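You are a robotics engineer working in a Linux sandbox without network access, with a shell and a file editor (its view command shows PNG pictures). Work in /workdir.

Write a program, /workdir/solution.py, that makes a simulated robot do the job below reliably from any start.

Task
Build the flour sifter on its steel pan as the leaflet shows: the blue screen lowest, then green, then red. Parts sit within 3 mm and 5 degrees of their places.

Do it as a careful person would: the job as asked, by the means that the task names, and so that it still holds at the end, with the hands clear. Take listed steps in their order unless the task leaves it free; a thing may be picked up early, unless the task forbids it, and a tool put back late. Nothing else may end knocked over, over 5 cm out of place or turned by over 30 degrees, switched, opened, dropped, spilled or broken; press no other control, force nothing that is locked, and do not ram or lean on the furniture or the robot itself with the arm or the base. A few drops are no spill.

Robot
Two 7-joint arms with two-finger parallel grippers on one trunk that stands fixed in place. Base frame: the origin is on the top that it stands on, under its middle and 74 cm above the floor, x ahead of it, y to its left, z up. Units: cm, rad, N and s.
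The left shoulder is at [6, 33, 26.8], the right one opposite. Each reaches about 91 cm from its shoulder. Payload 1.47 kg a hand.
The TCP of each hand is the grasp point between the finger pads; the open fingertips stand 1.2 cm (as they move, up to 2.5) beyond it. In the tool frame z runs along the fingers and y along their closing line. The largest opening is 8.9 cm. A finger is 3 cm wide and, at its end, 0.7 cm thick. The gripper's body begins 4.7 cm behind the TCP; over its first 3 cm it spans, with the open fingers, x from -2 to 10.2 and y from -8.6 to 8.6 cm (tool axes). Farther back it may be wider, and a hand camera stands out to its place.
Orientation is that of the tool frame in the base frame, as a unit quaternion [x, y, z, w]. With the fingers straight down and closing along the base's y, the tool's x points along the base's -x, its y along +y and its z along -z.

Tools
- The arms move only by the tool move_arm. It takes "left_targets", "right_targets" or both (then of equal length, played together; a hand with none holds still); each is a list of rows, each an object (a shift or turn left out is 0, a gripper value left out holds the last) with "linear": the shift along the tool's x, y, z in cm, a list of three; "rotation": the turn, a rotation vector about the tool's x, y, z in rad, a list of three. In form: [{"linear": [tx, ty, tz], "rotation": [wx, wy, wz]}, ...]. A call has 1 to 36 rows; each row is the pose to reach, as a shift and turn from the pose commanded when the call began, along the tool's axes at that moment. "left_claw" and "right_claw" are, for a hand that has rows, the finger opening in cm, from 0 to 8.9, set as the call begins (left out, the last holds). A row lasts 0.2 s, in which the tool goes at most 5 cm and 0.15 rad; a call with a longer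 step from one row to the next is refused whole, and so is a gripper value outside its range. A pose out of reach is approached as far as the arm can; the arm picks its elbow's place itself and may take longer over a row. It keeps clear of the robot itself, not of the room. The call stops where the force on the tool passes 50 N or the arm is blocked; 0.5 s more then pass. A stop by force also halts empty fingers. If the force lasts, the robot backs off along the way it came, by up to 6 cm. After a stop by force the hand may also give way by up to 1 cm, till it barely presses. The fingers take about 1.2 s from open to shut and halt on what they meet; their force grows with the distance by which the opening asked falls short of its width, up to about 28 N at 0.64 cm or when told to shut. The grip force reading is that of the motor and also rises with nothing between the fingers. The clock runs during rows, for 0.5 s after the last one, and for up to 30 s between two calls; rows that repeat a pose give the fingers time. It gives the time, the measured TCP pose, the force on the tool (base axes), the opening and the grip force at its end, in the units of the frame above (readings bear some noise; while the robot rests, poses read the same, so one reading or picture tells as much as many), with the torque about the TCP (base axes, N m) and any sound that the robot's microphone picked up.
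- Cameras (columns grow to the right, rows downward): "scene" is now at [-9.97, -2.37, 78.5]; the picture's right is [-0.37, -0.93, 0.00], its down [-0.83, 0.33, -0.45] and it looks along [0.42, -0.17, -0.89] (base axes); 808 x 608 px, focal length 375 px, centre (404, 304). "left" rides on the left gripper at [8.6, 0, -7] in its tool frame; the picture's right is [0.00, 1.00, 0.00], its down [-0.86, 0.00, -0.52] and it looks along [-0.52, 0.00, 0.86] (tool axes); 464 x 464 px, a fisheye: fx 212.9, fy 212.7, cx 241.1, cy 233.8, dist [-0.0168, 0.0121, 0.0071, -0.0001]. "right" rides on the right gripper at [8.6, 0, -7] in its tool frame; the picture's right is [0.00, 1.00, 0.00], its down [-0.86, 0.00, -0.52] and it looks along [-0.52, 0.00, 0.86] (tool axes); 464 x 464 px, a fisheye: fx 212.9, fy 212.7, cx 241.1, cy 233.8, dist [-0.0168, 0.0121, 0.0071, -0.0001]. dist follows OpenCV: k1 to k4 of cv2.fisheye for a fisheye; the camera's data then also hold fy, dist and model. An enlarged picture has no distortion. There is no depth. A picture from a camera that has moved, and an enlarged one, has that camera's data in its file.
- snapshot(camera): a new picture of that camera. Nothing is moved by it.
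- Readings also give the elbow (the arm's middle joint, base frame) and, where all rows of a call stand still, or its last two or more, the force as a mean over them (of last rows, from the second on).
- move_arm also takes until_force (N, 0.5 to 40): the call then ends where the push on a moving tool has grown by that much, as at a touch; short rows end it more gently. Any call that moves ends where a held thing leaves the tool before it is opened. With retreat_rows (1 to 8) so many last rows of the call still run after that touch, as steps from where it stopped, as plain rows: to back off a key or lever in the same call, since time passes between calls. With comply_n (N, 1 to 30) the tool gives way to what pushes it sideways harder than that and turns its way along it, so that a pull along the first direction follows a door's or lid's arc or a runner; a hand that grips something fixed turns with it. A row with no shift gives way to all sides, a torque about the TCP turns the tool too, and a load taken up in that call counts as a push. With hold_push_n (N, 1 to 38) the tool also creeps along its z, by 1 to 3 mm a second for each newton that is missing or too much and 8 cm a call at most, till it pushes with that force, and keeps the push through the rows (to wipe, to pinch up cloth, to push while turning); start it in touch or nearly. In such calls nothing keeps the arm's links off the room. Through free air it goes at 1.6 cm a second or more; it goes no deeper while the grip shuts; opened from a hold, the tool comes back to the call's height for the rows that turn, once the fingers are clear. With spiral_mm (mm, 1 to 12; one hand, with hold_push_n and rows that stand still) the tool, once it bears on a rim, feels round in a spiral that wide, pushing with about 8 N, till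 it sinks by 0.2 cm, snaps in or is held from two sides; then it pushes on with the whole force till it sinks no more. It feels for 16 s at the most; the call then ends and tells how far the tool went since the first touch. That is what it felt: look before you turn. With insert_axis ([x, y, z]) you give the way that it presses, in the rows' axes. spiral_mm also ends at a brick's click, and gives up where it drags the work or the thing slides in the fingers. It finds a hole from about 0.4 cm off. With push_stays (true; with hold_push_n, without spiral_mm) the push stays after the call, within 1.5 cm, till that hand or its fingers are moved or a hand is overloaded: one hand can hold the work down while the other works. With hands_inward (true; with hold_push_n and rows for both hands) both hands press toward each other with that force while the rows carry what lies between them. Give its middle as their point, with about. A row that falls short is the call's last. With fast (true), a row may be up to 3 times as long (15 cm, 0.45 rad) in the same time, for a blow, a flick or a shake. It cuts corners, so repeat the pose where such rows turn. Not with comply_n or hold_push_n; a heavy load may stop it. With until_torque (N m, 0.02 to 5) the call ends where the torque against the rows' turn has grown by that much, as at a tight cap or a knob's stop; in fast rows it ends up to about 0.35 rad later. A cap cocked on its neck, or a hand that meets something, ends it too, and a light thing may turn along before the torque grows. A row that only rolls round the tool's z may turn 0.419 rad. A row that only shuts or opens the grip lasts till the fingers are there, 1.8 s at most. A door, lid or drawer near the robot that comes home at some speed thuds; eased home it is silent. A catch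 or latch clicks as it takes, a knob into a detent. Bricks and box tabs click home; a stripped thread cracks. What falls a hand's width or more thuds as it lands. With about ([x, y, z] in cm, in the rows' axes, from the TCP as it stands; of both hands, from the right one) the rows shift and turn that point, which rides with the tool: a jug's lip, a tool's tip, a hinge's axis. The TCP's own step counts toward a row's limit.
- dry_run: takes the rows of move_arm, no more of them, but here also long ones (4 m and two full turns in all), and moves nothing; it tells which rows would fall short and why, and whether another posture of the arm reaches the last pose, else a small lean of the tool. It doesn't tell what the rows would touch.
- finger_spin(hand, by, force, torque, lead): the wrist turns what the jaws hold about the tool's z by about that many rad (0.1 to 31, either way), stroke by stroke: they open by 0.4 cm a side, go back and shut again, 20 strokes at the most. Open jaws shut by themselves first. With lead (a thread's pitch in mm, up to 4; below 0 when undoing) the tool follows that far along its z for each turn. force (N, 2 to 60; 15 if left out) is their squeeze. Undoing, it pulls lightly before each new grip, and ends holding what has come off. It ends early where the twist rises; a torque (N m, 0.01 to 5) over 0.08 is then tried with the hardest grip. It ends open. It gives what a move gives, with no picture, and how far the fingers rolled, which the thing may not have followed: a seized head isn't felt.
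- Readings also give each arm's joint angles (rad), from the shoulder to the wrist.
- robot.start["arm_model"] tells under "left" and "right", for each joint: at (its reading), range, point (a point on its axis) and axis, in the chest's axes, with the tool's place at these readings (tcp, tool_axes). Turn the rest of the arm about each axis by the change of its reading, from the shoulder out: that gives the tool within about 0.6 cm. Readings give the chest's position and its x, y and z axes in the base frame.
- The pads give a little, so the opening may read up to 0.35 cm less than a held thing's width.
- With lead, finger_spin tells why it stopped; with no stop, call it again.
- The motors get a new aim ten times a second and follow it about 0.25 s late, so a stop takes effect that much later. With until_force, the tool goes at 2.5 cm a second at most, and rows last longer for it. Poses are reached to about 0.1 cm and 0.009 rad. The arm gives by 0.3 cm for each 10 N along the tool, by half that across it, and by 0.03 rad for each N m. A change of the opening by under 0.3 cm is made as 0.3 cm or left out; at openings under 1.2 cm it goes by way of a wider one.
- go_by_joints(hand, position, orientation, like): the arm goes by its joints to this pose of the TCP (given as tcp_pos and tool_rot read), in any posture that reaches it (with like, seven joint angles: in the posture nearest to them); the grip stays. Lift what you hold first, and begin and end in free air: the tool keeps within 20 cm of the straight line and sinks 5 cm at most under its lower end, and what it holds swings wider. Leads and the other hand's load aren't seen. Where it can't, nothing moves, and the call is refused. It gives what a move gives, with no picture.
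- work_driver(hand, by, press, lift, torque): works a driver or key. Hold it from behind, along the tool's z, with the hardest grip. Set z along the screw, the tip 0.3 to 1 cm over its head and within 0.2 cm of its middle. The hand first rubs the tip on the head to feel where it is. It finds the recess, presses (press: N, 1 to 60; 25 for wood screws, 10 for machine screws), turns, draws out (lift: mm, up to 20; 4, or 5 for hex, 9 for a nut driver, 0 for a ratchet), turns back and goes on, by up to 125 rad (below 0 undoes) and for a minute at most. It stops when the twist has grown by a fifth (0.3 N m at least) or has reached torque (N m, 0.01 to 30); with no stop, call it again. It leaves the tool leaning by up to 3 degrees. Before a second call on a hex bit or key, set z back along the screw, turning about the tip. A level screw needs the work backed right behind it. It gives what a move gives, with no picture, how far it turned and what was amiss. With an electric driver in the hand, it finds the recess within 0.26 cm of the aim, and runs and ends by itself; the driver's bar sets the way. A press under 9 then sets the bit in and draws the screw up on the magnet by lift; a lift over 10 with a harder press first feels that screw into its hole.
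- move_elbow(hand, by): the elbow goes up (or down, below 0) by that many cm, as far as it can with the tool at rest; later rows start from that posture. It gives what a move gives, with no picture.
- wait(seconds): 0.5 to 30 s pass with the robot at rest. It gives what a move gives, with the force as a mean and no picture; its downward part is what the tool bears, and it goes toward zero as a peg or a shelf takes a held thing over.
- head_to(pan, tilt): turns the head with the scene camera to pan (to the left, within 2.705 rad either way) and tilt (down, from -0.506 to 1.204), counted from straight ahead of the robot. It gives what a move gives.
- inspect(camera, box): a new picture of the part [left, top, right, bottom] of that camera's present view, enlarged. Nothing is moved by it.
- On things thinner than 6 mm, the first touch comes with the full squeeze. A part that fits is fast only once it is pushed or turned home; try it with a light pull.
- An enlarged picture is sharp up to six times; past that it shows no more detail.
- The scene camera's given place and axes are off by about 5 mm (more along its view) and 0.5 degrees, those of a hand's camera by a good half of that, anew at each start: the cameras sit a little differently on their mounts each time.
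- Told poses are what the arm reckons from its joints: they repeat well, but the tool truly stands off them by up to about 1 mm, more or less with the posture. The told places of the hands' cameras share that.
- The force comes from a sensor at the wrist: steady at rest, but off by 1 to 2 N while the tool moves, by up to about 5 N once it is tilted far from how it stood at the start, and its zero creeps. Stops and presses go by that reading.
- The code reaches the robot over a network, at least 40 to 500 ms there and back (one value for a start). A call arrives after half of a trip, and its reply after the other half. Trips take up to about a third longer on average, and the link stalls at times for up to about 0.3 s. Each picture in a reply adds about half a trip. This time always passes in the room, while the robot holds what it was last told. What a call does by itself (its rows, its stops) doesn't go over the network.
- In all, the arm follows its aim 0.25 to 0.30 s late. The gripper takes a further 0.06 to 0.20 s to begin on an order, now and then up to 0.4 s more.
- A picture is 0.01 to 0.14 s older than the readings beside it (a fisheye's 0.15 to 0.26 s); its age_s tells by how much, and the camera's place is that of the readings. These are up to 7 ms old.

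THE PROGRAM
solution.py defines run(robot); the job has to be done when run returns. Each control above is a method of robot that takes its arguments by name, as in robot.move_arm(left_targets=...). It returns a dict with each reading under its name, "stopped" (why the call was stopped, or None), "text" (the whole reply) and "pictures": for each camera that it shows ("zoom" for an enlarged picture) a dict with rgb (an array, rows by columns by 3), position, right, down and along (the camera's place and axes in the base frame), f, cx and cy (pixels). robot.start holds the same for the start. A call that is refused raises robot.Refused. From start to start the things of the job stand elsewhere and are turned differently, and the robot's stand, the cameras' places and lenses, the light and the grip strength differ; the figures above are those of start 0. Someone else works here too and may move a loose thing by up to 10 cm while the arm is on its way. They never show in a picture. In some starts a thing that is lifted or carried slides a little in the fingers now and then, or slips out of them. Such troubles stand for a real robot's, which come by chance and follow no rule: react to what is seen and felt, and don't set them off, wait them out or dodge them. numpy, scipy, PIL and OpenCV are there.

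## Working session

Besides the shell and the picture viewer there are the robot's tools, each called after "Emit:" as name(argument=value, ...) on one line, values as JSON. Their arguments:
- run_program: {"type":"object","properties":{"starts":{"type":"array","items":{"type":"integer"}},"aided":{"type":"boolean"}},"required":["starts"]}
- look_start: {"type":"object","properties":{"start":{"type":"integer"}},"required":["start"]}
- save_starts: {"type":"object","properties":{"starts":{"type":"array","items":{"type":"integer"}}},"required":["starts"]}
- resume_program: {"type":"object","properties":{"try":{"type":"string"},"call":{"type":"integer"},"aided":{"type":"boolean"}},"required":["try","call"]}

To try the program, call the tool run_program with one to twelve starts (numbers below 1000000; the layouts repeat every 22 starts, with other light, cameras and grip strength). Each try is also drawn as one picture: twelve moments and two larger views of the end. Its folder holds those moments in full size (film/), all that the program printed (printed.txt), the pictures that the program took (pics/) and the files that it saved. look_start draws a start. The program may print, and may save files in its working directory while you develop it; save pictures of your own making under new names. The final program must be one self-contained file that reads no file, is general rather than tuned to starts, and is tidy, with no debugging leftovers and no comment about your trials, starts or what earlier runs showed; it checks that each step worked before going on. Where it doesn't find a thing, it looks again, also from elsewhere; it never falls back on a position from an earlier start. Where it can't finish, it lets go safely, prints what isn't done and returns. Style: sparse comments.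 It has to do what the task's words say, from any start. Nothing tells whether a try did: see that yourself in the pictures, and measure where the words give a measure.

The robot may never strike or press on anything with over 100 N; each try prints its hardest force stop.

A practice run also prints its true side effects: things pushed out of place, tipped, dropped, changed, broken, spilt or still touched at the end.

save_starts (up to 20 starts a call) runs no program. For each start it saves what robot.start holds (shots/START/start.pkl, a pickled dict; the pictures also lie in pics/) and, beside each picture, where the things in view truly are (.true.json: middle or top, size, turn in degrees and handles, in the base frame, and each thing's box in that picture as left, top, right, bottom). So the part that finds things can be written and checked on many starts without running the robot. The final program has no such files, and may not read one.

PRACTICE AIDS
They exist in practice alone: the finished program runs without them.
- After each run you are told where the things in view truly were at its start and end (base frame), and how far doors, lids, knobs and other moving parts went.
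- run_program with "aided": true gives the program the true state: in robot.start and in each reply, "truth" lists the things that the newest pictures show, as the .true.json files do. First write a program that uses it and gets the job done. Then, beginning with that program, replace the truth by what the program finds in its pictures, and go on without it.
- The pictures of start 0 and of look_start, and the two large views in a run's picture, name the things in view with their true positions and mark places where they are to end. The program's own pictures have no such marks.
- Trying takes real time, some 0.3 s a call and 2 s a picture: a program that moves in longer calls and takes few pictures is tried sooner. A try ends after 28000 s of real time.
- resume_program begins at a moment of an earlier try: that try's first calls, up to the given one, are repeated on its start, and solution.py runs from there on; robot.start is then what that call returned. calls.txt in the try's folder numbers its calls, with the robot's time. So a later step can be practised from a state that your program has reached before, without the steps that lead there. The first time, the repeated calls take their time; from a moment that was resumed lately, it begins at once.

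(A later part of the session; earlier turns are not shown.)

```bash
cd /workdir && wc -l dev/main.py && sed -n 1,470p dev/main.py
```

```text
956 dev/main.py
"""Builds the flour sifter on its pan. Units are cm, rad and N; places are in the base frame."""
from dataclasses import dataclass, field, replace
from itertools import product

import cv2
import numpy as np
from numpy.linalg import norm
from scipy.ndimage import maximum_filter
from scipy.signal import fftconvolve
from scipy.spatial.transform import Rotation


@dataclass(frozen=True)
class Shape:
    radius: float
    height: float
    edges: list         # circles that show in a picture: radius, height
    solids: list        # rings that block the view: inner and outer radius, foot, top
    tip: float = 0.0    # height of the fingertips over the foot in the grip
    offset: float = 0.0  # distance of the grip from the axis
    width: float = 0.0  # thickness at the grip
    entry: float = 0.0  # way from the first possible touch down to the seat

    @property
    def inside(self):
        """Whether it goes into a frame, not onto it."""
        return self.radius < 4.1


FRAME = Shape(4.4, 4.0, [(4.39, 3.99), (4.19, 4.01), (4.09, 3.9), (3.37, 1.0), (4.4, 0.74)],
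              [(4.15, 4.35, 0.7, 3.9)], tip=2.0, offset=4.12, width=0.55, entry=0.7)
SCREEN = Shape(4.0, 2.2, [(4.0, 0.9), (3.49, 0.91), (4.01, 0.18), (0.89, 0.35), (0.6, 2.05), (0.44, 2.21)],
               [(3.55, 3.93, 0, 0.87), (0, 0.52, 0, 2.05)], tip=0.7, width=1.18, entry=3.0)
PAN = Shape(4.4, 3.6, [(4.39, 3.59), (4.19, 3.6), (4.09, 3.51)], [(4.15, 4.35, 0, 3.5)])
SWEEPER = Shape(3.3, 1.6, [(1.035, 1.6), (0.665, 1.6), (1.04, 0.03)], [(0.72, 1.0, 0, 1.56)],
                tip=0.72, width=2.06, entry=1.8)
LID = Shape(4.4, 3.0, [(4.39, 0.88), (4.29, 1.02), (1.09, 2.81), (0.9, 3.02)],
            [(0, 4.25, 0, 0.85), (0, 1.02, 0, 2.8)], tip=1.35, width=2.18, entry=0.7)
SHAPES = {'pan': PAN, 'frame': FRAME, 'sweeper': SWEEPER, 'lid': LID,
          'blue screen': SCREEN, 'green screen': SCREEN, 'red screen': SCREEN}

# The leaflet's order, with the height of each part's foot.
ORDER = [('pan', 0.0),
         ('frame', 2.9), ('blue screen', 3.9), ('sweeper', 4.3),
         ('frame', 6.2), ('green screen', 7.2), ('sweeper', 7.6),
         ('frame', 9.5), ('red screen', 10.5), ('sweeper', 10.9),
         ('lid', 12.8)]

UP = np.array([0.0, 0.0, 1.0])
OUTWARD = dict(left=1, right=-1)
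SHOULDER = {side: np.array([6.0, 33.0 * sign]) for side, sign in OUTWARD.items()}
TRUNK = [(0.0, 0.0, 4.5, 60.0)] + [(*place, 6.5, 35.0) for place in SHOULDER.values()]
YAWS = np.radians(np.arange(0, 360, 15))
FINGERTIP = 2.5
WRIST = 24.7
CREEP = 0.05  # of the hand away from its shoulder, as it comes down on something
TONES = np.float32([[1 / 3, 1 / 3, 1 / 3], [1, 0, -1], [-0.5, 1, -0.5]])


class Trouble(Exception):
    """A step did not go as it should."""


@dataclass(eq=False)
class Part:
    name: str
    at: np.ndarray  # middle of its foot
    tilt: np.ndarray = field(default_factory=lambda: np.zeros(3))  # rotation vector

    @property
    def shape(self):
        return SHAPES[self.name]

    def shifted(self, by):
        return replace(self, at=self.at + by)

    def sits_at(self, seat):
        misfit = norm(self.at - seat) + self.shape.radius * norm(self.tilt)
        return misfit < (1.0 if self.shape is SWEEPER else 0.4)


# Geometry

def wrap(angle):
    return (angle + np.pi) % (2 * np.pi) - np.pi


def ramp(value, low, high):
    return np.clip((value - low) / (high - low), 0, 1)


def steps(reach, step):
    n = int(np.ceil(reach / step - 1e-6))
    return np.arange(-n, n + 1) * step


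def grid(*axes):
    return np.stack(np.meshgrid(*axes, indexing='ij'), -1).reshape(-1, len(axes))


def block(*spans):
    return grid(*[np.linspace(low, high, int(np.ceil((high - low) / 2)) + 1) for low, high in spans])


def circle(radius, height, n):
    angles = np.linspace(0, 2 * np.pi, n, endpoint=False)
    return np.c_[radius * np.cos(angles), radius * np.sin(angles), np.full(n, height)]


def in_solids(points, solids):
    r, z = np.hypot(points[..., 0], points[..., 1]), points[..., 2]
    return np.any([(r >= inner) & (r <= outer) & (z > foot) & (z < top) for inner, outer, foot, top in solids], 0)


def attitude(pose):
    """A pose is x, y, z, the bearing of the hand's camera, and the fingers' lean toward it."""
    return Rotation.from_euler('ZY', [pose[3] + np.pi, pose[4] + np.pi])


def raised(pose, by):
    return pose + [0, 0, by, 0, 0]


def at_height(pose, height):
    return raised(pose, height - pose[2])


def trace(way, step, turn):
    poses = []
    for a, b in zip(way, way[1:]):
        n = int(max(norm(b[:3] - a[:3]) / step, norm(b[3:] - a[3:]) / turn)) + 1
        poses += list(np.linspace(a, b, n + 1)[1:])
    return np.array(poses)


def hand_points(opening):
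    """Points on the hand's outside, in the tool frame."""
    gap = opening / 2
    finger = np.vstack([block((-1.6, 1.6), (gap, gap + 0.7), (1.6, FINGERTIP)),
                        block((-1.6, 1.6), (gap + 1.5, gap + 1.5), (-2, 1.6)),
                        block((-1.4, 1.4), (gap + 2, 5.4 + 0.4 * opening), (-6, -2.8))])
    return np.vstack([finger, finger * [1, -1, 1],
                      block((-2.6, 2.6), (-5.2, 5.2), (-4.6, -4.6)), block((-3.6, 7.5), (-1, 1), (-10, -10)),
                      block((-5.8, -5.8), (-1.8, 1.8), (-12, -8)), block((7.5, 11), (-1.6, 1.6), (-9.5, -6.6)),
                      circle(5.8, -11, 12), circle(5, -17, 12), circle(5, -23, 12)])


def in_hand(points, opening):
    x, y, z = abs(points[..., 0]), abs(points[..., 1]) - opening / 2, points[..., 2]
    finger = (x < 2) & (y > -0.3) & (y < np.interp(z, [-6, -1, 1.8, 2], [13, 1.9, 1.9, 1.1])) & (z < 2.8)
    return finger | ((x < 3) & (y < 5) & (z < -4.2))


# Pictures

def project(pic, points):
    d = np.asarray(points, float) - pic['position']
    x, y, z = d @ pic['right'], d @ pic['down'], d @ pic['along']
    if pic.get('model') == 'fisheye':
        r = np.hypot(x, y)
        angle = np.arctan2(r, z)
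        scale = angle * np.polyval([*pic['dist'][::-1], 1], angle ** 2) / np.maximum(r, 1e-9)
    else:
        scale = 1 / np.maximum(z, 1e-3)
    return np.stack([pic['cx'] + pic['f'] * x * scale, pic['cy'] + pic.get('fy', pic['f']) * y * scale], -1)


def sample(image, uv):
    uv = np.clip(uv, -1e4, 1e4).astype(np.float32)
    return cv2.remap(image, uv[..., 0], uv[..., 1], cv2.INTER_LINEAR)


def blur(image, sigma):
    return cv2.GaussianBlur(image.astype(np.float32), (0, 0), sigma)


def edge_field(pic, shape, sigma):
    weights = np.float32([0.35 if shape is SCREEN else 1, 1.3, 1.3])  # a mesh is full of colourless edges
    image = blur(pic['rgb'], sigma)
    level = (blur(image, 4 * sigma) + 8) * 8 / sigma
    gx, gy = (cv2.Sobel(image, -1, *order) / level @ (TONES.T * weights) for order in ((1, 0), (0, 1)))
    return np.dstack([(gx * gx).sum(2), (gx * gy).sum(2), (gy * gy).sum(2)])


def edge_at(edges, uv, normal):
    """Strength of the edge across `normal`, and how well it runs that way."""
    e = sample(edges, uv)
    u, v = normal[..., 0], normal[..., 1]
    across = np.maximum(e[..., 0] * u * u + 2 * e[..., 1] * u * v + e[..., 2] * v * v, 0)
    return np.sqrt(across), (across / (e[..., 0] + e[..., 2] + 1e-9)) ** 3


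def edge_votes(edges, uv, normal):
    strength, aligned = edge_at(edges, uv, normal)
    return (strength / np.hypot(strength, 0.05) * aligned).mean(1)


def outline(pic, part, hides):
    """The points of a part's edges that are in view, from its foot, and their normals in the picture."""
    shape, at, tilt = part.shape, part.at, Rotation.from_rotvec(part.tilt).as_matrix()
    points = np.vstack([circle(r, z, 96 if r > 2 or shape is SWEEPER else 32) for r, z in shape.edges]) @ tilt.T
    rays = points[:, None] + (pic['position'] - at - points)[:, None] * np.linspace(0.004, 0.85, 150)[:, None]
    uv = project(pic, at + points)
    seen = ~(in_solids(rays @ tilt, shape.solids) | hides(at + rays)).any(1)
    seen &= (uv > 6).all(1) & (uv < np.array(pic['rgb'].shape[1::-1]) - 7).all(1)
    along = project(pic, at + points + 0.01 * np.cross(tilt[:, 2], points)) - uv
    normal = along[:, ::-1] * [1, -1] / norm(along, axis=1)[:, None]
    return points[seen], normal[seen]


def fit_edges(pic, guess, span, depth, hides):
    """Fits a part within `span` across and `depth` along the sight; also gives the share of its edges found."""
    sight = guess.at - pic['position']
    scale = pic['f'] / norm(sight)
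    basis = np.array([[1, 0, 0], [0, 1, 0], sight / sight[2]])

    points, normal = outline(pic, guess, hides)
    if len(points) < 40:
        return guess, 0.0
    edges = edge_field(pic, guess.shape, max(1.5, 0.05 * scale))
    places = guess.at + grid(steps(span, 0.1), steps(span, 0.1), steps(max(depth - 0.3, 0), 0.3)) @ basis
    votes = np.concatenate([edge_votes(edges, project(pic, some[:, None] + points[::3]), normal[::3])
                            for some in np.array_split(places, len(places) // 1000 + 1)])
    at = places[np.argmax(votes)]

    points, normal = outline(pic, replace(guess, at=at), hides)
    if len(points) < 40:
        return guess, 0.0
    uv = project(pic, at + points)
    motions = [*np.eye(3), *(np.cross(axis, points) for axis in np.eye(3)[:2])]
    gain = np.stack([((project(pic, at + points + 0.002 * motion) - uv) * normal).sum(1) / (0.002 * scale)
                     for motion in motions], 1)
    line = steps(0.5, 0.01)
    strength, aligned = edge_at(edge_field(pic, guess.shape, max(0.8, 0.016 * scale)),
                                uv[:, None] + normal[:, None] * line[:, None] * scale, normal[:, None])
    strength = cv2.GaussianBlur(strength, (0, 1), 1.5)
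    crests = (strength > np.roll(strength, 1, 1)) & (strength > np.roll(strength, -1, 1))
    crests = crests * aligned * strength ** 2 / (strength ** 2 + 0.015 ** 2)

    def settle(change):
        for _ in range(20):
            weight = crests * np.exp(-0.5 * ((line - (gain @ change)[:, None]) / 0.025) ** 2)
            stiffness = gain.T @ (gain * weight.sum(1)[:, None]) + np.diag([0.01, 0.01, 0.01, 40, 40])
            change = np.linalg.solve(stiffness, gain.T @ (weight @ line))
        return Part(guess.name, at + change[:3], guess.tilt + [*change[3:], 0]), weight.sum(1).mean()

    shifts = grid(steps(0.21, 0.03), steps(0.21, 0.03), steps(min(depth, 0.48), 0.06)) @ basis
    nearness = crests @ np.exp(-0.5 * ((line[:, None] - line) / 0.025) ** 2)
    index = np.clip(np.rint((shifts @ gain[:, :3].T - line[0]) * 100).astype(int), 0, len(line) - 1)
    votes = nearness[np.arange(len(points)), index].sum(1)
    return max((settle(np.r_[shift, 0, 0]) for shift in shifts[np.argsort(-votes)[:36:5]]), key=lambda fit: fit[1])


def fit_tilted(pic, guess, hides):
    """Like fit_edges for a part that lies askew: draws poses at random, then ever closer round the best."""
    points, normal = (rows[::3] for rows in outline(pic, guess, hides))
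    if len(points) < 14:
        return guess, 0.0
    middle = guess.shape.height / 2 * UP
    points = Rotation.from_rotvec(-guess.tilt).apply(points) - middle
    scale = pic['f'] / norm(guess.at - pic['position'])
    random = np.random.default_rng(0)
    poses = np.r_[guess.at + middle, guess.tilt] + random.uniform(-1, 1, (20000, 6)) * [2, 2, 1.5, 0.35, 0.35, 0]
    for width, keep in zip(np.geomspace(0.16, 0.02, 9), np.geomspace(2000, 10, 9).astype(int)):
        places = poses[:, None, :3] + points @ Rotation.from_rotvec(-poses[:, 3:]).as_matrix()
        edges = edge_field(pic, guess.shape, max(1.2, 0.6 * width * scale))
        best = poses[np.argsort(-edge_votes(edges, project(pic, places), normal))[:keep]]
        spread = width * np.array([1, 1, 1.5, 0.25, 0.25, 0])
        poses = np.vstack([best, random.choice(best, 10000) + random.normal(0, spread, (10000, 6))])
    centre, tilt = best[0, :3], best[0, 3:]
    return fit_edges(pic, Part(guess.name, centre - Rotation.from_rotvec(tilt).apply(middle), tilt), 0.3, 0.3, hides)


CELL = 0.2
XS, YS = np.arange(-6, 76, CELL), np.arange(-70, 64, CELL)
GROUND = grid(XS, YS, [0]).reshape(len(XS), len(YS), 3)
PATCH = steps(5.4, CELL)[:, None] + 1j * steps(5.4, CELL)


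def ring_mean(image, inner, outer, turns=0):
    """Mean over an annulus round each cell, or its harmonic with so many turns."""
    kernel = ((abs(PATCH) >= inner) & (abs(PATCH) <= outer)) * np.exp(-1j * turns * np.angle(PATCH))
    mean = fftconvolve(image, kernel[::-1, ::-1] / abs(kernel).sum(), 'same')
    return mean if turns else mean.real


def peaks(score, least):
    cells = np.argwhere((score == maximum_filter(score, 21)) & (score > least))
    return [(score[i, j], GROUND[i, j].copy()) for i, j in cells]


def opened(mask, rows, columns):
    return cv2.morphologyEx(mask.astype(np.uint8), cv2.MORPH_OPEN, np.ones((rows, columns), np.uint8))


class Overview:
    """A picture laid flat on the table, in tones (light, warm, green) relative to the wood."""

    def __init__(self, pic):
        self.pic = pic
        self.image = np.log(blur(pic['rgb'], 0.7) + 8) @ TONES.T
        uv = project(pic, GROUND)
        self.seen = norm(GROUND - pic['position'], axis=2) < 1.7 * pic['position'][2]
        self.seen &= sample(blur(pic['rgb'].max(2), 2), uv) > 12
        tones = sample(self.image, uv)[self.seen]
        tones = tones[tones[:, 0] > np.percentile(tones[:, 0], 90) - 0.9]
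        self.image -= np.median(tones[tones[:, 1] > np.percentile(tones[:, 1], 85) - 0.15], axis=0)

    def tones(self, height):
        return sample(self.image, project(self.pic, GROUND + height * UP)).transpose(2, 0, 1)

    def grey(self, height):
        return ramp(self.tones(height)[1], -0.1, -0.25)

    def rims(self, height):
        gx, gy = np.gradient(self.tones(height) * np.float32([0.5, 1, 1])[:, None, None], axis=(1, 2))
        slope = gx + 1j * gy
        bearing = (slope * slope).sum(0) / ((abs(slope) ** 2).sum(0) + 0.02 ** 2)
        return ring_mean(bearing, 4.1, 4.55, 2).real

    def parts(self):
        """The parts that stand on the table, the surest first."""
        light, warm, green = self.tones(0.9)
        colours = dict(blue=ramp(warm, -0.6, -1.0), green=ramp(green, 0.1, 0.35),
                       red=ramp(green, -0.15, -0.4) * ramp(warm, -0.2, 0.1))
        scores = {f'{name} screen': 0.3 + ring_mean(tint, 3.5, 4.0) - ring_mean(tint, 2, 3) - ring_mean(tint, 4.6, 5.2)
                  for name, tint in colours.items()}
        plain = (ring_mean(sum(colours.values()), 0, 5) < 0.05) & (ring_mean(light, 2.4, 5.4) > -0.85)
        plain &= ring_mean(ramp(self.tones(3.8)[0], -0.5, -0.8), 4.8, 5.4) < 0.42

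        knob_light, knob_warm, _ = self.tones(2.5)
        knob = ring_mean(knob_light, 0, 0.8) - ring_mean(light, 2.4, 4) < -0.3
        knob &= ring_mean(knob_warm, 0, 0.8) - ring_mean(warm, 2.4, 4) > 0.15
        grey = self.grey(0.9)
        disc = (ring_mean(grey, 2.4, 4) > 0.8) & (ring_mean(grey, 4.8, 5.4) < 0.6)
        scores['lid'] = 1.25 * self.rims(0.9) * (plain & knob & disc)

        grey = self.grey(3.8)
        inside = ring_mean(grey, 0, 3.8)
        wall = self.rims(3.8) * (plain & (ring_mean(grey, 3.8, 4.4) > 0.5) & (ring_mean(grey, 4.8, 5.4) < 0.65))
        scores['frame'] = wall * (inside < 0.78)
        scores['pan'] = wall * ((inside > 0.9) & ~knob)

        _, warm, green = self.tones(0.45)
        orange = ramp(warm, 0.1, 0.6) * ramp(green, -0.5, -0.3)
        hub = np.maximum(ring_mean(orange, 0, 1.2), 0) * (abs(ring_mean(green, 0, 1.2) + 0.04) < 0.13)
        arms = abs(ring_mean(orange, 1.7, 3.1, 3)) / (ring_mean(orange, 1.7, 3.1) + 0.015)
        scores['sweeper'] = 1.25 * np.sqrt(hub) * arms

        free = ring_mean(self.seen, 0, 4.5) > 0.97
        for x, y, radius, _ in TRUNK:
            free &= norm(GROUND - [x, y, 0], axis=2) > radius + 2
        found = [(value, Part(name, at)) for name, score in scores.items() for value, at in peaks(score * free, 0.62)]
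        found = [part for _, part in sorted(found, key=lambda entry: -entry[0])]
        return [part for i, part in enumerate(found) if all(norm(part.at - other.at) > 3.5 for other in found[:i])]

    def leaflets(self):
        """The x of the leaflets' common foot line, and each one's span in y."""
        grey = self.grey(0) > 0.5
        foot = np.roll(grey, -2, 0) & np.roll(grey, -40, 0) & ~np.roll(grey, 2, 0) & self.seen
        lengths = foot.sum(1) * CELL * (XS > 30) * (XS < 66)
        if lengths.max() < 15:
            return None
        row = int(np.argmax(lengths > 0.6 * lengths.max())) + 1
        count, runs = cv2.connectedComponents(opened((grey & self.seen)[None, row + 4], 1, 25))
        spans = [runs[0] == i for i in range(1, count)]
        return XS[row], [YS[span][[0, -1]] for span in spans if foot[row - 3:row + 4, span].any(0).mean() > 0.4]

    def clutter(self):
        """Coloured or dark things on the table, as x, y and radius."""
        light, warm, green = self.tones(0)
        odd = (warm > 0.18) | (light < -0.8) | (abs(green) > 0.2)
        wood = ~odd & (warm > -0.15) & self.seen
        table = YS[wood.sum(0) * CELL > 12][0] + 1 < GROUND[..., 1]
        contours, _ = cv2.findContours(opened(odd & table & self.seen & (GROUND[..., 0] > 12), 9, 9),
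                                       cv2.RETR_EXTERNAL, cv2.CHAIN_APPROX_SIMPLE)
        circles = [cv2.minEnclosingCircle(contour) for contour in contours]
        return [(XS[0] + row * CELL, YS[0] + column * CELL, size * CELL) for (column, row), size in circles]


class Calibration:
    """Kalman filter for the middles of the pan and of the stack's rim, and for each hand camera's error."""

    COLUMNS = dict(pan=slice(0, 2), rim=slice(2, 4), left=slice(4, 7), right=slice(7, 10))

    def __init__(self):
        self.state = np.zeros(10)
        self.cover = np.diag([0] * 4 + [0.25 ** 2] * 6)

    def __getitem__(self, name):
        return self.state[self.COLUMNS[name]]

    def doubt(self, name):
        return np.sqrt(np.diag(self.cover)[self.COLUMNS[name]].max())

    def stack_moved(self, place):
        self.state[:4] += np.tile(place[:2] - self['rim'], 2)
        self.cover[:4, :4] += np.tile(np.eye(2), (2, 2)) * 9

    def rim_touched(self):
        self.cover[2:4, 2:4] += np.eye(2) * 0.12 ** 2

    def update(self, seen, noise, **terms):
        rows = np.zeros((len(seen), len(self.state)))
        for name, matrix in terms.items():
            rows[:, self.COLUMNS[name]] = matrix
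        gain = self.cover @ rows.T @ np.linalg.inv(rows @ self.cover @ rows.T + np.eye(len(seen)) * noise ** 2)
        self.state += gain @ (seen - rows @ self.state)
        self.cover -= gain @ rows @ self.cover


class Arm:
    def __init__(self, robot, side):
        self.robot, self.side = robot, side
        self.read(robot.start)
        self.lens = robot.start['pictures'][side]
        self.mount = {key: self.rotation.inv().apply(self.lens[key]) for key in ('right', 'down', 'along')}
        self.eye = self.to_tool(self.lens['position'])

    def read(self, reply):
        self.position = np.array(reply[f'{self.side}_tcp_pos'], float)
        self.rotation = Rotation.from_quat(reply[f'{self.side}_tool_rot'])
        self.opening = reply[f'{self.side}_opening']
        return reply

    def to_tool(self, points):
        return (points - self.position) @ self.rotation.as_matrix()

    def to_base(self, point):
        return self.position + self.rotation.apply(point)

    def azimuth(self, position):
        x, y = position[:2] - SHOULDER[self.side]
        middle = 0.5 * OUTWARD[self.side]
        return middle + wrap(np.arctan2(y, x) - middle)

    def pose_at(self, position, yaw, lean):
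        azimuth = self.azimuth(position)
        return np.r_[position, azimuth + wrap(yaw - azimuth), lean]

    @property
    def pose(self):
        _, y, z = self.rotation.as_matrix().T
        yaw = np.arctan2(y[1], y[0]) + np.pi / 2
        return self.pose_at(self.position, yaw, np.arcsin(z[:2] @ [np.cos(yaw), np.sin(yaw)]))

    def bringing(self, hold, place, yaw, lean):
        """The pose that has the tool-frame point `hold` at `place`."""
        return self.pose_at(place - attitude([0, 0, 0, yaw, lean]).apply(hold), yaw, lean)

    def strain(self, pose):
        """How awkward a pose is for this arm; infinite where it is surely out of reach."""
        wrist = (pose[:3] - attitude(pose).apply(WRIST * UP))[:2]
        reach, roll = norm(wrist - SHOULDER[self.side]), abs(pose[3] - self.azimuth(pose))
        if roll > 2.4 or not 18.5 < reach < 68 or min(norm(wrist - place) for place in SHOULDER.values()) < 17:
            return np.inf
        return 0.5 * roll + 0.03 * abs(reach - 38) + max(0, 22 - reach, 0.2 * (reach - 58)) + 4 * abs(pose[4])

    def rows(self, poses):
        inverse, rows, last = self.rotation.inv(), [], np.zeros(3)
        for pose in poses:
            turn = (inverse * attitude(pose)).as_rotvec()
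            last = turn * (1 - 2 * np.pi / norm(turn)) if norm(turn - last) > np.pi else turn
            rows.append(dict(linear=self.to_tool(pose[:3]).tolist(), rotation=last.tolist()))
        return {f'{self.side}_targets': rows}

    def reaches(self, *way):
        try:
            return self.robot.dry_run(**self.rows(trace([self.pose, *way], 10, 0.6)))['text'].startswith('every')
        except self.robot.Refused:
```

```bash
cd /workdir && sed -n 470,1000p dev/main.py
```

```text
        except self.robot.Refused:
            return False

    def move(self, *way, step=4.0):
        poses = trace([self.pose, *way, way[-1], way[-1]], step, 0.13)
        while len(poses):
            count = min(36, int(np.sum(np.cumsum(abs(poses[:, 3] - self.pose[3]) > 2.8) == 0)))
            reply = self.read(self.robot.move_arm(**self.rows(poses[:count])))
            if reply['stopped'] or norm(self.position - poses[count - 1, :3]) > 1.0:
                raise Trouble(f"{self.side} arm: {reply['stopped'] or 'fell short'}")
            poses = poses[count:]

    def lower(self, pose):
        """Goes gently to `pose`; tells whether a touch ended the move."""
        poses = trace([self.pose, pose], max(0.35, norm(pose[:3] - self.position) / 30), 0.13)
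        touched = bool(self.read(self.robot.move_arm(**self.rows(poses), until_force=4))['stopped'])
        if not touched and norm(self.position - pose[:3]) > 0.4:
            raise Trouble(f'{self.side} arm: fell short')
        return touched

    def grip(self, opening):
        self.read(self.robot.move_arm(**{f'{self.side}_targets': [dict(linear=[0, 0, 0])],
                                         f'{self.side}_claw': opening}))

    def swing(self, degrees, reach):
        """Goes high over the table, so many degrees outward from straight ahead, with the elbow up."""
        yaw = OUTWARD[self.side] * np.radians(degrees)
        pose = np.r_[SHOULDER[self.side] + reach * np.array([np.cos(yaw), np.sin(yaw)]), 31, yaw, 0]
        self.read(self.robot.go_by_joints(hand=self.side, position=pose[:3].tolist(),
                                          orientation=attitude(pose).as_quat().tolist(),
                                          like=[-float(np.radians(degrees)), -0.3, 0, 2.1, 0, 1.3, 0]))

    @property
    def outward(self):
        return np.degrees(OUTWARD[self.side] * self.azimuth(self.position))

    def rise(self):
        """Up, and in toward the shoulder as far as that height needs."""
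        pose = self.pose
        if pose[2] < 29:
            high = at_height(pose, 31)
            spoke = pose[:2] - SHOULDER[self.side]
            high[:2] += spoke * (np.clip(norm(spoke), 28, 52) / norm(spoke) - 1)
            self.move(at_height(pose, max(pose[2], 21)), high)

    def ready(self):
        self.rise()
        if self.outward > 75:
            self.swing(60, 42)
        self.swing(-10, 34)

    def park(self):
        self.rise()
        if self.outward < -25:
            self.swing(-10, 34)
        if self.outward < 55:
            self.swing(60, 42)
        if self.outward < 135:
            self.swing(140, 48)

    def overview(self):
        return Overview(self.robot.snapshot(camera=self.side)['pictures'][self.side])

    def zoom(self, point, radius):
        lens = dict(self.lens, position=self.to_base(self.eye),
                    **{key: self.rotation.apply(axis) for key, axis in self.mount.items()})
        middle, half = project(lens, point), lens['f'] * radius / norm(point - lens['position'])
        box = np.clip(np.r_[middle - half, middle + half], 0, len(lens['rgb']))
        return self.robot.inspect(camera=self.side, box=[int(edge) for edge in box])['pictures']['zoom']


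@dataclass
class Plan:
    arm: Arm
    part: Part
    hold: np.ndarray   # the part's foot in the tool frame
    grasp: np.ndarray  # pose at the part
    put: np.ndarray    # pose at the stack

    def check_grip(self):
        if abs(self.arm.opening - self.part.shape.width) > 0.25:
            raise Trouble(f'the {self.part.name} is not between the fingers')


class Job:
    def __init__(self, robot):
        self.robot = robot
        self.arms = [Arm(robot, side) for side in OUTWARD]
        self.calibration = Calibration()
        self.built = 1
        self.loose = []
        self.clutter = []
        self.leaflets = None
        self.stack_known = False
        self.failed = []   # plans that went wrong
        self.ghosts = []   # parts that a close look did not confirm
        self.carried = None
        self.stack_in_doubt = False

    # What is known of the table

    @property
    def stack(self):
        return self.calibration['rim']

    def level(self, index):
        name, foot = ORDER[index]
        return Part(name, np.r_[self.stack, foot])

    @property
    def top(self):
        return max(foot + SHAPES[name].height for name, foot in ORDER[:self.built])

    def wanted(self, name):
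        return sum(name == other for other, _ in ORDER[self.built:]) - sum(name == part.name for part in self.loose)

    def complete(self):
        return self.stack_known and all(self.wanted(name) <= 0 for name in SHAPES)

    def on_stack(self, part):
        return norm(part.at[:2] - self.stack) < 4.4

    def clearance(self, poses, points, but=None, stack=True):
        """How far tool-frame points stay off everything on the table, at the worst of these poses."""
        points = np.vstack([pose[:3] + attitude(pose).apply(points) for pose in poses])
        posts = [(*part.at[:2], part.shape.radius, part.at[2] + part.shape.height)
                 for part in self.loose if part is not but]
        posts += [(*thing, 22.0) for thing in self.clutter]
        posts = np.array(posts + TRUNK + [(*self.stack, 4.4, self.top)] * stack)
        x, y, z = points.T[..., None]
        gaps = [np.maximum(np.hypot(x - posts[:, 0], y - posts[:, 1]) - posts[:, 2], z - posts[:, 3])]
        if self.leaflets:
            foot, spans = self.leaflets
            gaps.append(foot + 18.5 - x)
            gaps += [np.max([(foot - x) * 0.85 + z * 0.52, low - y, y - high], 0) for low, high in spans]
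        return min(gap.min() for gap in gaps)

    def behind_stack(self, place, eye):
        sight = np.linspace(place, place + (eye[:2] - place) * self.top / eye[2], 20)
        return self.stack_known and norm(sight - self.stack, axis=1).min() < 4.5

    def take_in(self, view):
        """Adds the missing parts that a picture shows."""
        for part in view.parts():
            if self.leaflets:
                foot, spans = self.leaflets
                if part.at[0] > foot and any(low - 3 < part.at[1] < high + 3 for low, high in spans):
                    continue
            if (self.behind_stack(part.at[:2], view.pic['position'])
                    or any(norm(part.at - other.at) < 4 for other in self.loose)
                    or sum(norm(part.at - other.at) < 2.5 for other in self.ghosts) > 1):
                continue
            if part.name == 'pan' and not self.stack_known:
                self.calibration.stack_moved(part.at)
                self.stack_known = True
            elif self.wanted(part.name) > 0:
                self.loose.append(part)
        self.clutter = [thing for thing in self.clutter if thing[2] > 5.5 or all(
            norm(part.at[:2] - thing[:2]) > 5.5 for part in self.loose + [self.level(0)])]

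    def find_stack(self, view):
        """Finds the stack's rim again, where it was or near by."""
        eye = view.pic['position']
        filled = ring_mean(view.grey(self.top), 0, 3.8) > 0.6
        rims = [at + self.top * UP for _, at in peaks(view.rims(self.top) * filled * view.seen, 0.55)]
        rims = [at for at in rims if all(norm(np.cross(part.at + 2 * UP - eye, at - eye)) > 3 * norm(at - eye)
                                         for part in self.loose)]
        nearest = min(rims, key=lambda at: norm(at[:2] - self.stack), default=None)
        if nearest is not None and 2.2 < norm(nearest[:2] - self.stack) < 14:
            self.calibration.stack_moved(nearest)

    def survey(self):
        """Looks over the table with the head."""
        for arm in self.arms:
            arm.park()
        self.robot.head_to(pan=-0.05, tilt=1.05)
        view = Overview(self.robot.inspect(camera='scene', box=[170, 135, 670, 490])['pictures']['zoom'])
        self.loose = []
        self.leaflets = self.leaflets or view.leaflets()
        self.clutter = [thing for thing in view.clutter() if not self.behind_stack(thing[:2], view.pic['position'])]
        self.take_in(view)
        return view

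    def search(self):
        """Looks with the hands' cameras for what is still missing."""
        for arm, (degrees, reach) in product(self.arms[::-1], ((60, 34), (20, 34), (-25, 44), (-65, 32))):
            if self.complete():
                return
            self.make_room(arm)
            arm.rise()
            arm.swing(degrees, reach)
            self.take_in(arm.overview())

    # Measuring with a hand's camera; places are as that camera sees them

    def offset(self, arm):
        return arm.rotation.apply(self.calibration[arm.side])

    def locate(self, arm, guess, span, depth=1.2, askew=False, behind=None):
        shape, offset = guess.shape, self.offset(arm)
        wall = [(4.05, 4.5, 0, self.top + 0.1)]

        def hides(points):
            points = points - offset
            hidden = in_hand(arm.to_tool(points), arm.opening)
            if shape is SWEEPER and arm.opening < shape.width + 0.2:
                hidden[:] = False
            if shape.inside and self.on_stack(guess):
                hidden |= in_solids(points - np.r_[self.stack, 0], wall)
            if behind:
                load = behind.part.shape
                hidden |= in_solids(points - arm.to_base(behind.hold), [(0, load.radius + 0.3, -0.3, load.height)])
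            return hidden

        pic = arm.zoom(guess.at + shape.height / 2 * UP, max(radius for radius, _ in shape.edges) + span + 0.7)
        fits = [fit_edges(pic, guess, span, depth, hides)]
        if askew:
            fits += [fit_tilted(pic, replace(guess, tilt=tilt), hides) for tilt in (np.zeros(3), *circle(0.55, 0, 6))]
        found, score = max(fits, key=lambda fit: fit[1] - 0.1 * norm(fit[0].tilt))
        return found if score > (0.45 if shape is SWEEPER else 0.33) else None

    def locate_load(self, plan):
        """Where the carried part is seen, in the tool frame."""
        arm, name = plan.arm, plan.part.name
        plan.check_grip()
        found = self.locate(arm, Part(name, arm.to_base(plan.hold) + self.offset(arm)), 1.0)
        if not found:
            raise Trouble(f'the {name} is not seen upright in the fingers')
        return arm.to_tool(found.at)

    def locate_rim(self, arm):
        """The middle of the stack's rim; the pan's and the frames' look alike."""
        foot = (self.top - PAN.height) * UP
        guess = Part('pan', foot + np.r_[self.stack, 0] + self.offset(arm))
        found = self.locate(arm, guess, 1.8, 0.18, behind=self.carried)
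        if not found:
            raise Trouble('the stack is not seen where it was')
        if norm(found.at - guess.at) > 0.6 + 3 * self.calibration.doubt(arm.side):
            self.calibration.stack_moved(found.at)
        self.calibration.update(found.at - foot, 0.04, rim=np.eye(3, 2), **{arm.side: arm.rotation.as_matrix()})
        return found.at + PAN.height * UP

    def locate_seat(self, arm):
        """Where the next part's foot is to go, and the way from there to the pan's axis."""
        (below, below_foot), (name, foot) = ORDER[self.built - 1:self.built + 1]
        seat = self.locate_rim(arm) + (foot - self.top) * UP
        axis = seat + np.r_[self.calibration['pan'] - self.stack, 0]
        if name == 'sweeper':
            step = (foot - below_foot) * UP
            screen = self.locate(arm, Part(below, seat - step), 0.4, 0.18, behind=self.carried)
            if not screen:
                raise Trouble(f'the {below} is not seen in the stack')
            seat = screen.at + step
        return seat, (axis - seat) * [1, 1, 0]

    # Planning

    def route(self, start, end, points, but=None):
        """A way between two poses, as low as the things between them allow."""
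        ways = [[at_height(start, z), at_height(end, z), end] for z in np.arange(min(start[2], end[2]), 32, 2.0)]
        return max(ways, key=lambda way: min(2.0, self.clearance(trace(way[:2], 3, 0.3), points, but))
                   + min(2.0, self.clearance(trace([start, way[0]], 3, 0.3), points, but)) - 0.02 * way[0][2])

    def viewpoint(self, put):
        """The pose from which the camera looks down into the stack, past the part in the fingers."""
        yaw, lean = put[3:]
        view = raised(put, self.top + 2 - 10 * lean - ORDER[self.built][1])
        view[:2] -= (5.5 + 6 * lean) * np.array([np.cos(yaw), np.sin(yaw)])
        return view

    def plans(self, name):
        """Ways to take a part of this name and put it on the stack, the best first."""
        shape, seat = SHAPES[name], self.level(self.built).at
        parts = [part for part in self.loose if part.name == name]
        parts = [part for part in parts if self.on_stack(part)] or parts
        hand, rated = hand_points(shape.width + 2.2), []
        for arm, offset, lean in product(self.arms, {shape.offset, -shape.offset}, (0, -0.35)):
            hold = [0, offset, FINGERTIP] - attitude([0, 0, 0, 0, lean]).inv().apply((shape.tip - 0.8 * lean) * UP)
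            puts = [arm.bringing(hold, seat, yaw, lean) for yaw in YAWS]
            costs = np.array([max(arm.strain(put), arm.strain(self.viewpoint(put)))
                              - 2 * min(3, self.clearance([put, self.viewpoint(put)], hand, stack=False))
                              for put in puts])
            for part, yaw in product(parts, YAWS):
                sideways, tilt, _ = Rotation.from_euler('Z', -yaw).apply(part.tilt)
                grasp = arm.bringing(hold, part.at, yaw, lean - tilt)
                totals = costs + [0.3 * abs(put[3] - grasp[3]) for put in puts] + arm.strain(grasp)
                room = self.clearance([grasp], hand, part, not self.on_stack(part))
                if np.isfinite(totals.min()) and room > -0.3:
                    cost = totals.min() + 30 * abs(sideways) - 2 * min(3, room) - 0.5 * (arm.outward < 100)
                    cost += sum(2 * np.exp(-(old.grasp[3] - grasp[3]) ** 2) + 1 for old in self.failed
                                if old.arm is arm and norm(old.part.at - part.at) < 3)
                    rated.append((cost, Plan(arm, part, hold, grasp, puts[totals.argmin()])))
        return [plan for _, plan in sorted(rated, key=lambda entry: entry[0])]

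    def lookout(self, plan):
        return raised(plan.grasp, plan.part.shape.height - plan.part.shape.tip + 4.5)

    def approach(self, plan):
        return self.route(plan.arm.pose, self.lookout(plan), hand_points(plan.part.shape.width + 2.2))

    def carry(self, plan):
        shape = plan.part.shape
        load = plan.hold + attitude(plan.grasp).inv().apply(circle(shape.radius, -0.5, 12))
        start = raised(plan.grasp, 3)
        way = self.route(start, self.viewpoint(plan.put), np.vstack([hand_points(shape.width), load]), plan.part)
        return [start, *way]

    def make_room(self, arm):
        for other in self.arms:
            if other is not arm:
                other.park()

    def choose(self, name):
        plans = self.plans(name)
        for arm in dict.fromkeys(plan.arm for plan in plans):
            self.make_room(arm)
            arm.ready()
            for plan in [plan for plan in plans if plan.arm is arm][:12]:
                if arm.reaches(*self.approach(plan), plan.grasp, *self.carry(plan), raised(plan.put, 5), plan.put):
                    return plan
        raise Trouble(f'no {name} is found within reach')

    # The steps

    def pick(self, plan):
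        arm, part, shape = plan.arm, plan.part, plan.part.shape
        arm.grip(shape.width + (1.2 if self.on_stack(part) else 2.2))
        arm.move(*self.approach(plan))
        found = self.locate(arm, part.shifted(self.offset(arm)), 2.0)
        if not found:
            self.ghosts.append(part)
            raise Trouble(f'the {part.name} is not where it was')
        self.calibration.update((found.at - part.at)[2:], 0.1, **{arm.side: arm.rotation.as_matrix()[2:]})
        part.at = found.at - self.offset(arm)
        plan.grasp = arm.bringing(plan.hold, part.at, *plan.grasp[3:])
        over = raised(plan.grasp, shape.height - shape.tip + 1.5)
        if not arm.reaches(over, plan.grasp):
            raise Trouble(f'the {part.name} is out of reach from this side')
        arm.move(over)
        if arm.lower(plan.grasp):
            raise Trouble(f'the fingers met something on the way down to the {part.name}')
        arm.grip(0)
        plan.check_grip()
        self.carried = plan

    def seat(self, plan, seat, held):
        """Lowers the part till it bears; tells whether it went home."""
        arm, shape = plan.arm, plan.part.shape
        put = arm.bringing(held, seat, *plan.put[3:])
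        spoke = put[:2] - SHOULDER[arm.side]
        put[:2] -= CREEP * spoke / norm(spoke)
        hover = raised(put, shape.entry + 0.9)
        arm.move(at_height(put, max(arm.position[2], hover[2])), hover)
        touched = arm.lower(raised(put, -0.6))
        plan.check_grip()
        if touched and (arm.to_base(held) - seat)[2] > 0.25 * shape.entry:
            held = self.locate_load(plan)  # it may have slid in the fingers
        return touched and (arm.to_base(held) - seat)[2] < 0.3 * shape.entry

    def place(self, plan):
        arm, part = plan.arm, plan.part
        self.stack_in_doubt = True
        arm.move(*self.carry(plan))
        for attempt in range(4):
            seat, inward = self.locate_seat(arm)
            held = self.locate_load(plan)
            if attempt == 0:
                centred = slice(0 if part.shape is FRAME else 1, 2)
                self.calibration.update((held - plan.hold)[centred], 0.2, **{arm.side: np.eye(3)[centred]})
            # The joints have play: aim toward the pan's axis, so that it doesn't add up.
            nudge = circle(0.1, 0, 3)[attempt - 1] if attempt else inward * 0.1 / max(norm(inward), 0.1)
            if self.seat(plan, seat + nudge, held):
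                break
            self.calibration.rim_touched()
            view = self.viewpoint(plan.put)
            arm.move(at_height(arm.pose, view[2]), view)
        else:
            raise Trouble(f'the {part.name} does not go home')
        arm.grip(part.shape.width + 1.0)
        self.carried = None
        self.loose.remove(part)
        arm.move(at_height(arm.pose, self.checking_height(arm.pose[4])))
        found = self.locate(arm, Part(part.name, seat), 1.0)
        if not found or not found.sits_at(seat):
            raise Trouble(f'the {part.name} does not sit in its place')
        self.count_built(arm)
        self.stack_in_doubt = False

    def count_built(self, arm):
        self.built += 1
        self.failed = []
        if self.built < len(ORDER):
            self.calibration.rim_touched()
            self.locate_rim(arm)

    def checking_height(self, lean):
        part = self.level(self.built)
        return max(self.top, part.at[2] + part.shape.height) + FINGERTIP + 5 - 10 * lean

    def check_stack(self):
        """Looks whether the stack is clear, or the next part is on it already, home or lying loose."""
        part, hand = self.level(self.built), hand_points(4.4)
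        views = [(arm, arm.pose_at(np.r_[self.stack, self.checking_height(0) + 2], yaw, 0))
                 for arm, yaw in product(self.arms, YAWS)]
        arm, view = min(views, key=lambda view: view[0].strain(view[1]) + 10 * self.calibration.doubt(view[0].side)
                        - 2 * min(3, self.clearance([view[1]], hand)))
        self.make_room(arm)
        arm.ready()
        arm.grip(4.4)
        arm.move(*self.route(arm.pose, view, hand))
        seat, rise = part.at + self.offset(arm), part.shape.entry / 2
        if self.wanted(part.name) > 0:
            found = self.locate(arm, Part(part.name, seat), 1.0)
            if found and found.sits_at(seat):
                return self.count_built(arm)
            found = self.locate(arm, Part(part.name, seat + rise * UP), 2.0, rise + 0.6, askew=True)
            if found:
                return self.loose.append(found.shifted(-self.offset(arm)))
        self.locate_rim(arm)

    def set_down(self, plan):
        """Takes the carried part back to where it stood."""
        arm = plan.arm
        try:
            arm.move(at_height(arm.pose, max(arm.position[2], self.viewpoint(plan.put)[2])), *self.carry(plan)[-2::-1])
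        except Trouble as trouble:
            print(trouble)
        if arm.opening > 0.25:
            arm.lower(at_height(arm.pose, plan.grasp[2] - 0.6))

    def let_go(self):
        if self.carried:
            self.carried.arm.grip(0)
            if self.carried.arm.opening > 0.25:
                self.set_down(self.carried)
            self.carried = None
        for arm in self.arms:
            if arm.opening < 2.4 and arm.position[2] < 29:
                arm.grip(arm.opening + 1.2)
            arm.rise()

    def take_stock(self):
        self.let_go()
        view = self.survey()
        if self.stack_in_doubt and not self.succeeds(self.check_stack):
            self.find_stack(view)
            raise Trouble('the stack is not clear to build on')
        self.search()
        if not self.complete():
            self.ghosts = []
        if not self.stack_known:
            raise Trouble('the pan is not found')

    def add_part(self):
        plan = self.choose(ORDER[self.built][0])
        self.failed.append(plan)
        self.pick(plan)
        self.place(plan)

    def withdraw(self):
        self.let_go()
        for arm in self.arms:
            arm.park()

    def succeeds(self, step):
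        try:
            step()
        except (Trouble, self.robot.Refused) as trouble:
            print(trouble)
            return False
        return True

    def build(self):
        in_order, setbacks = False, [0] * len(ORDER)
        while self.built < len(ORDER) and setbacks[self.built] < 8:
            index = self.built
            in_order = self.succeeds(self.add_part if in_order else self.take_stock)
            setbacks[index] += not in_order
        if not any(self.succeeds(self.withdraw) for _ in range(3)):
            print('The hands could not be taken clear.')


def run(robot):
    job = Job(robot)
    job.build()
    left = [name for name, _ in ORDER[job.built:]]
    print('Not done: ' + ', '.join(left) if left else 'The sifter is built.')
```

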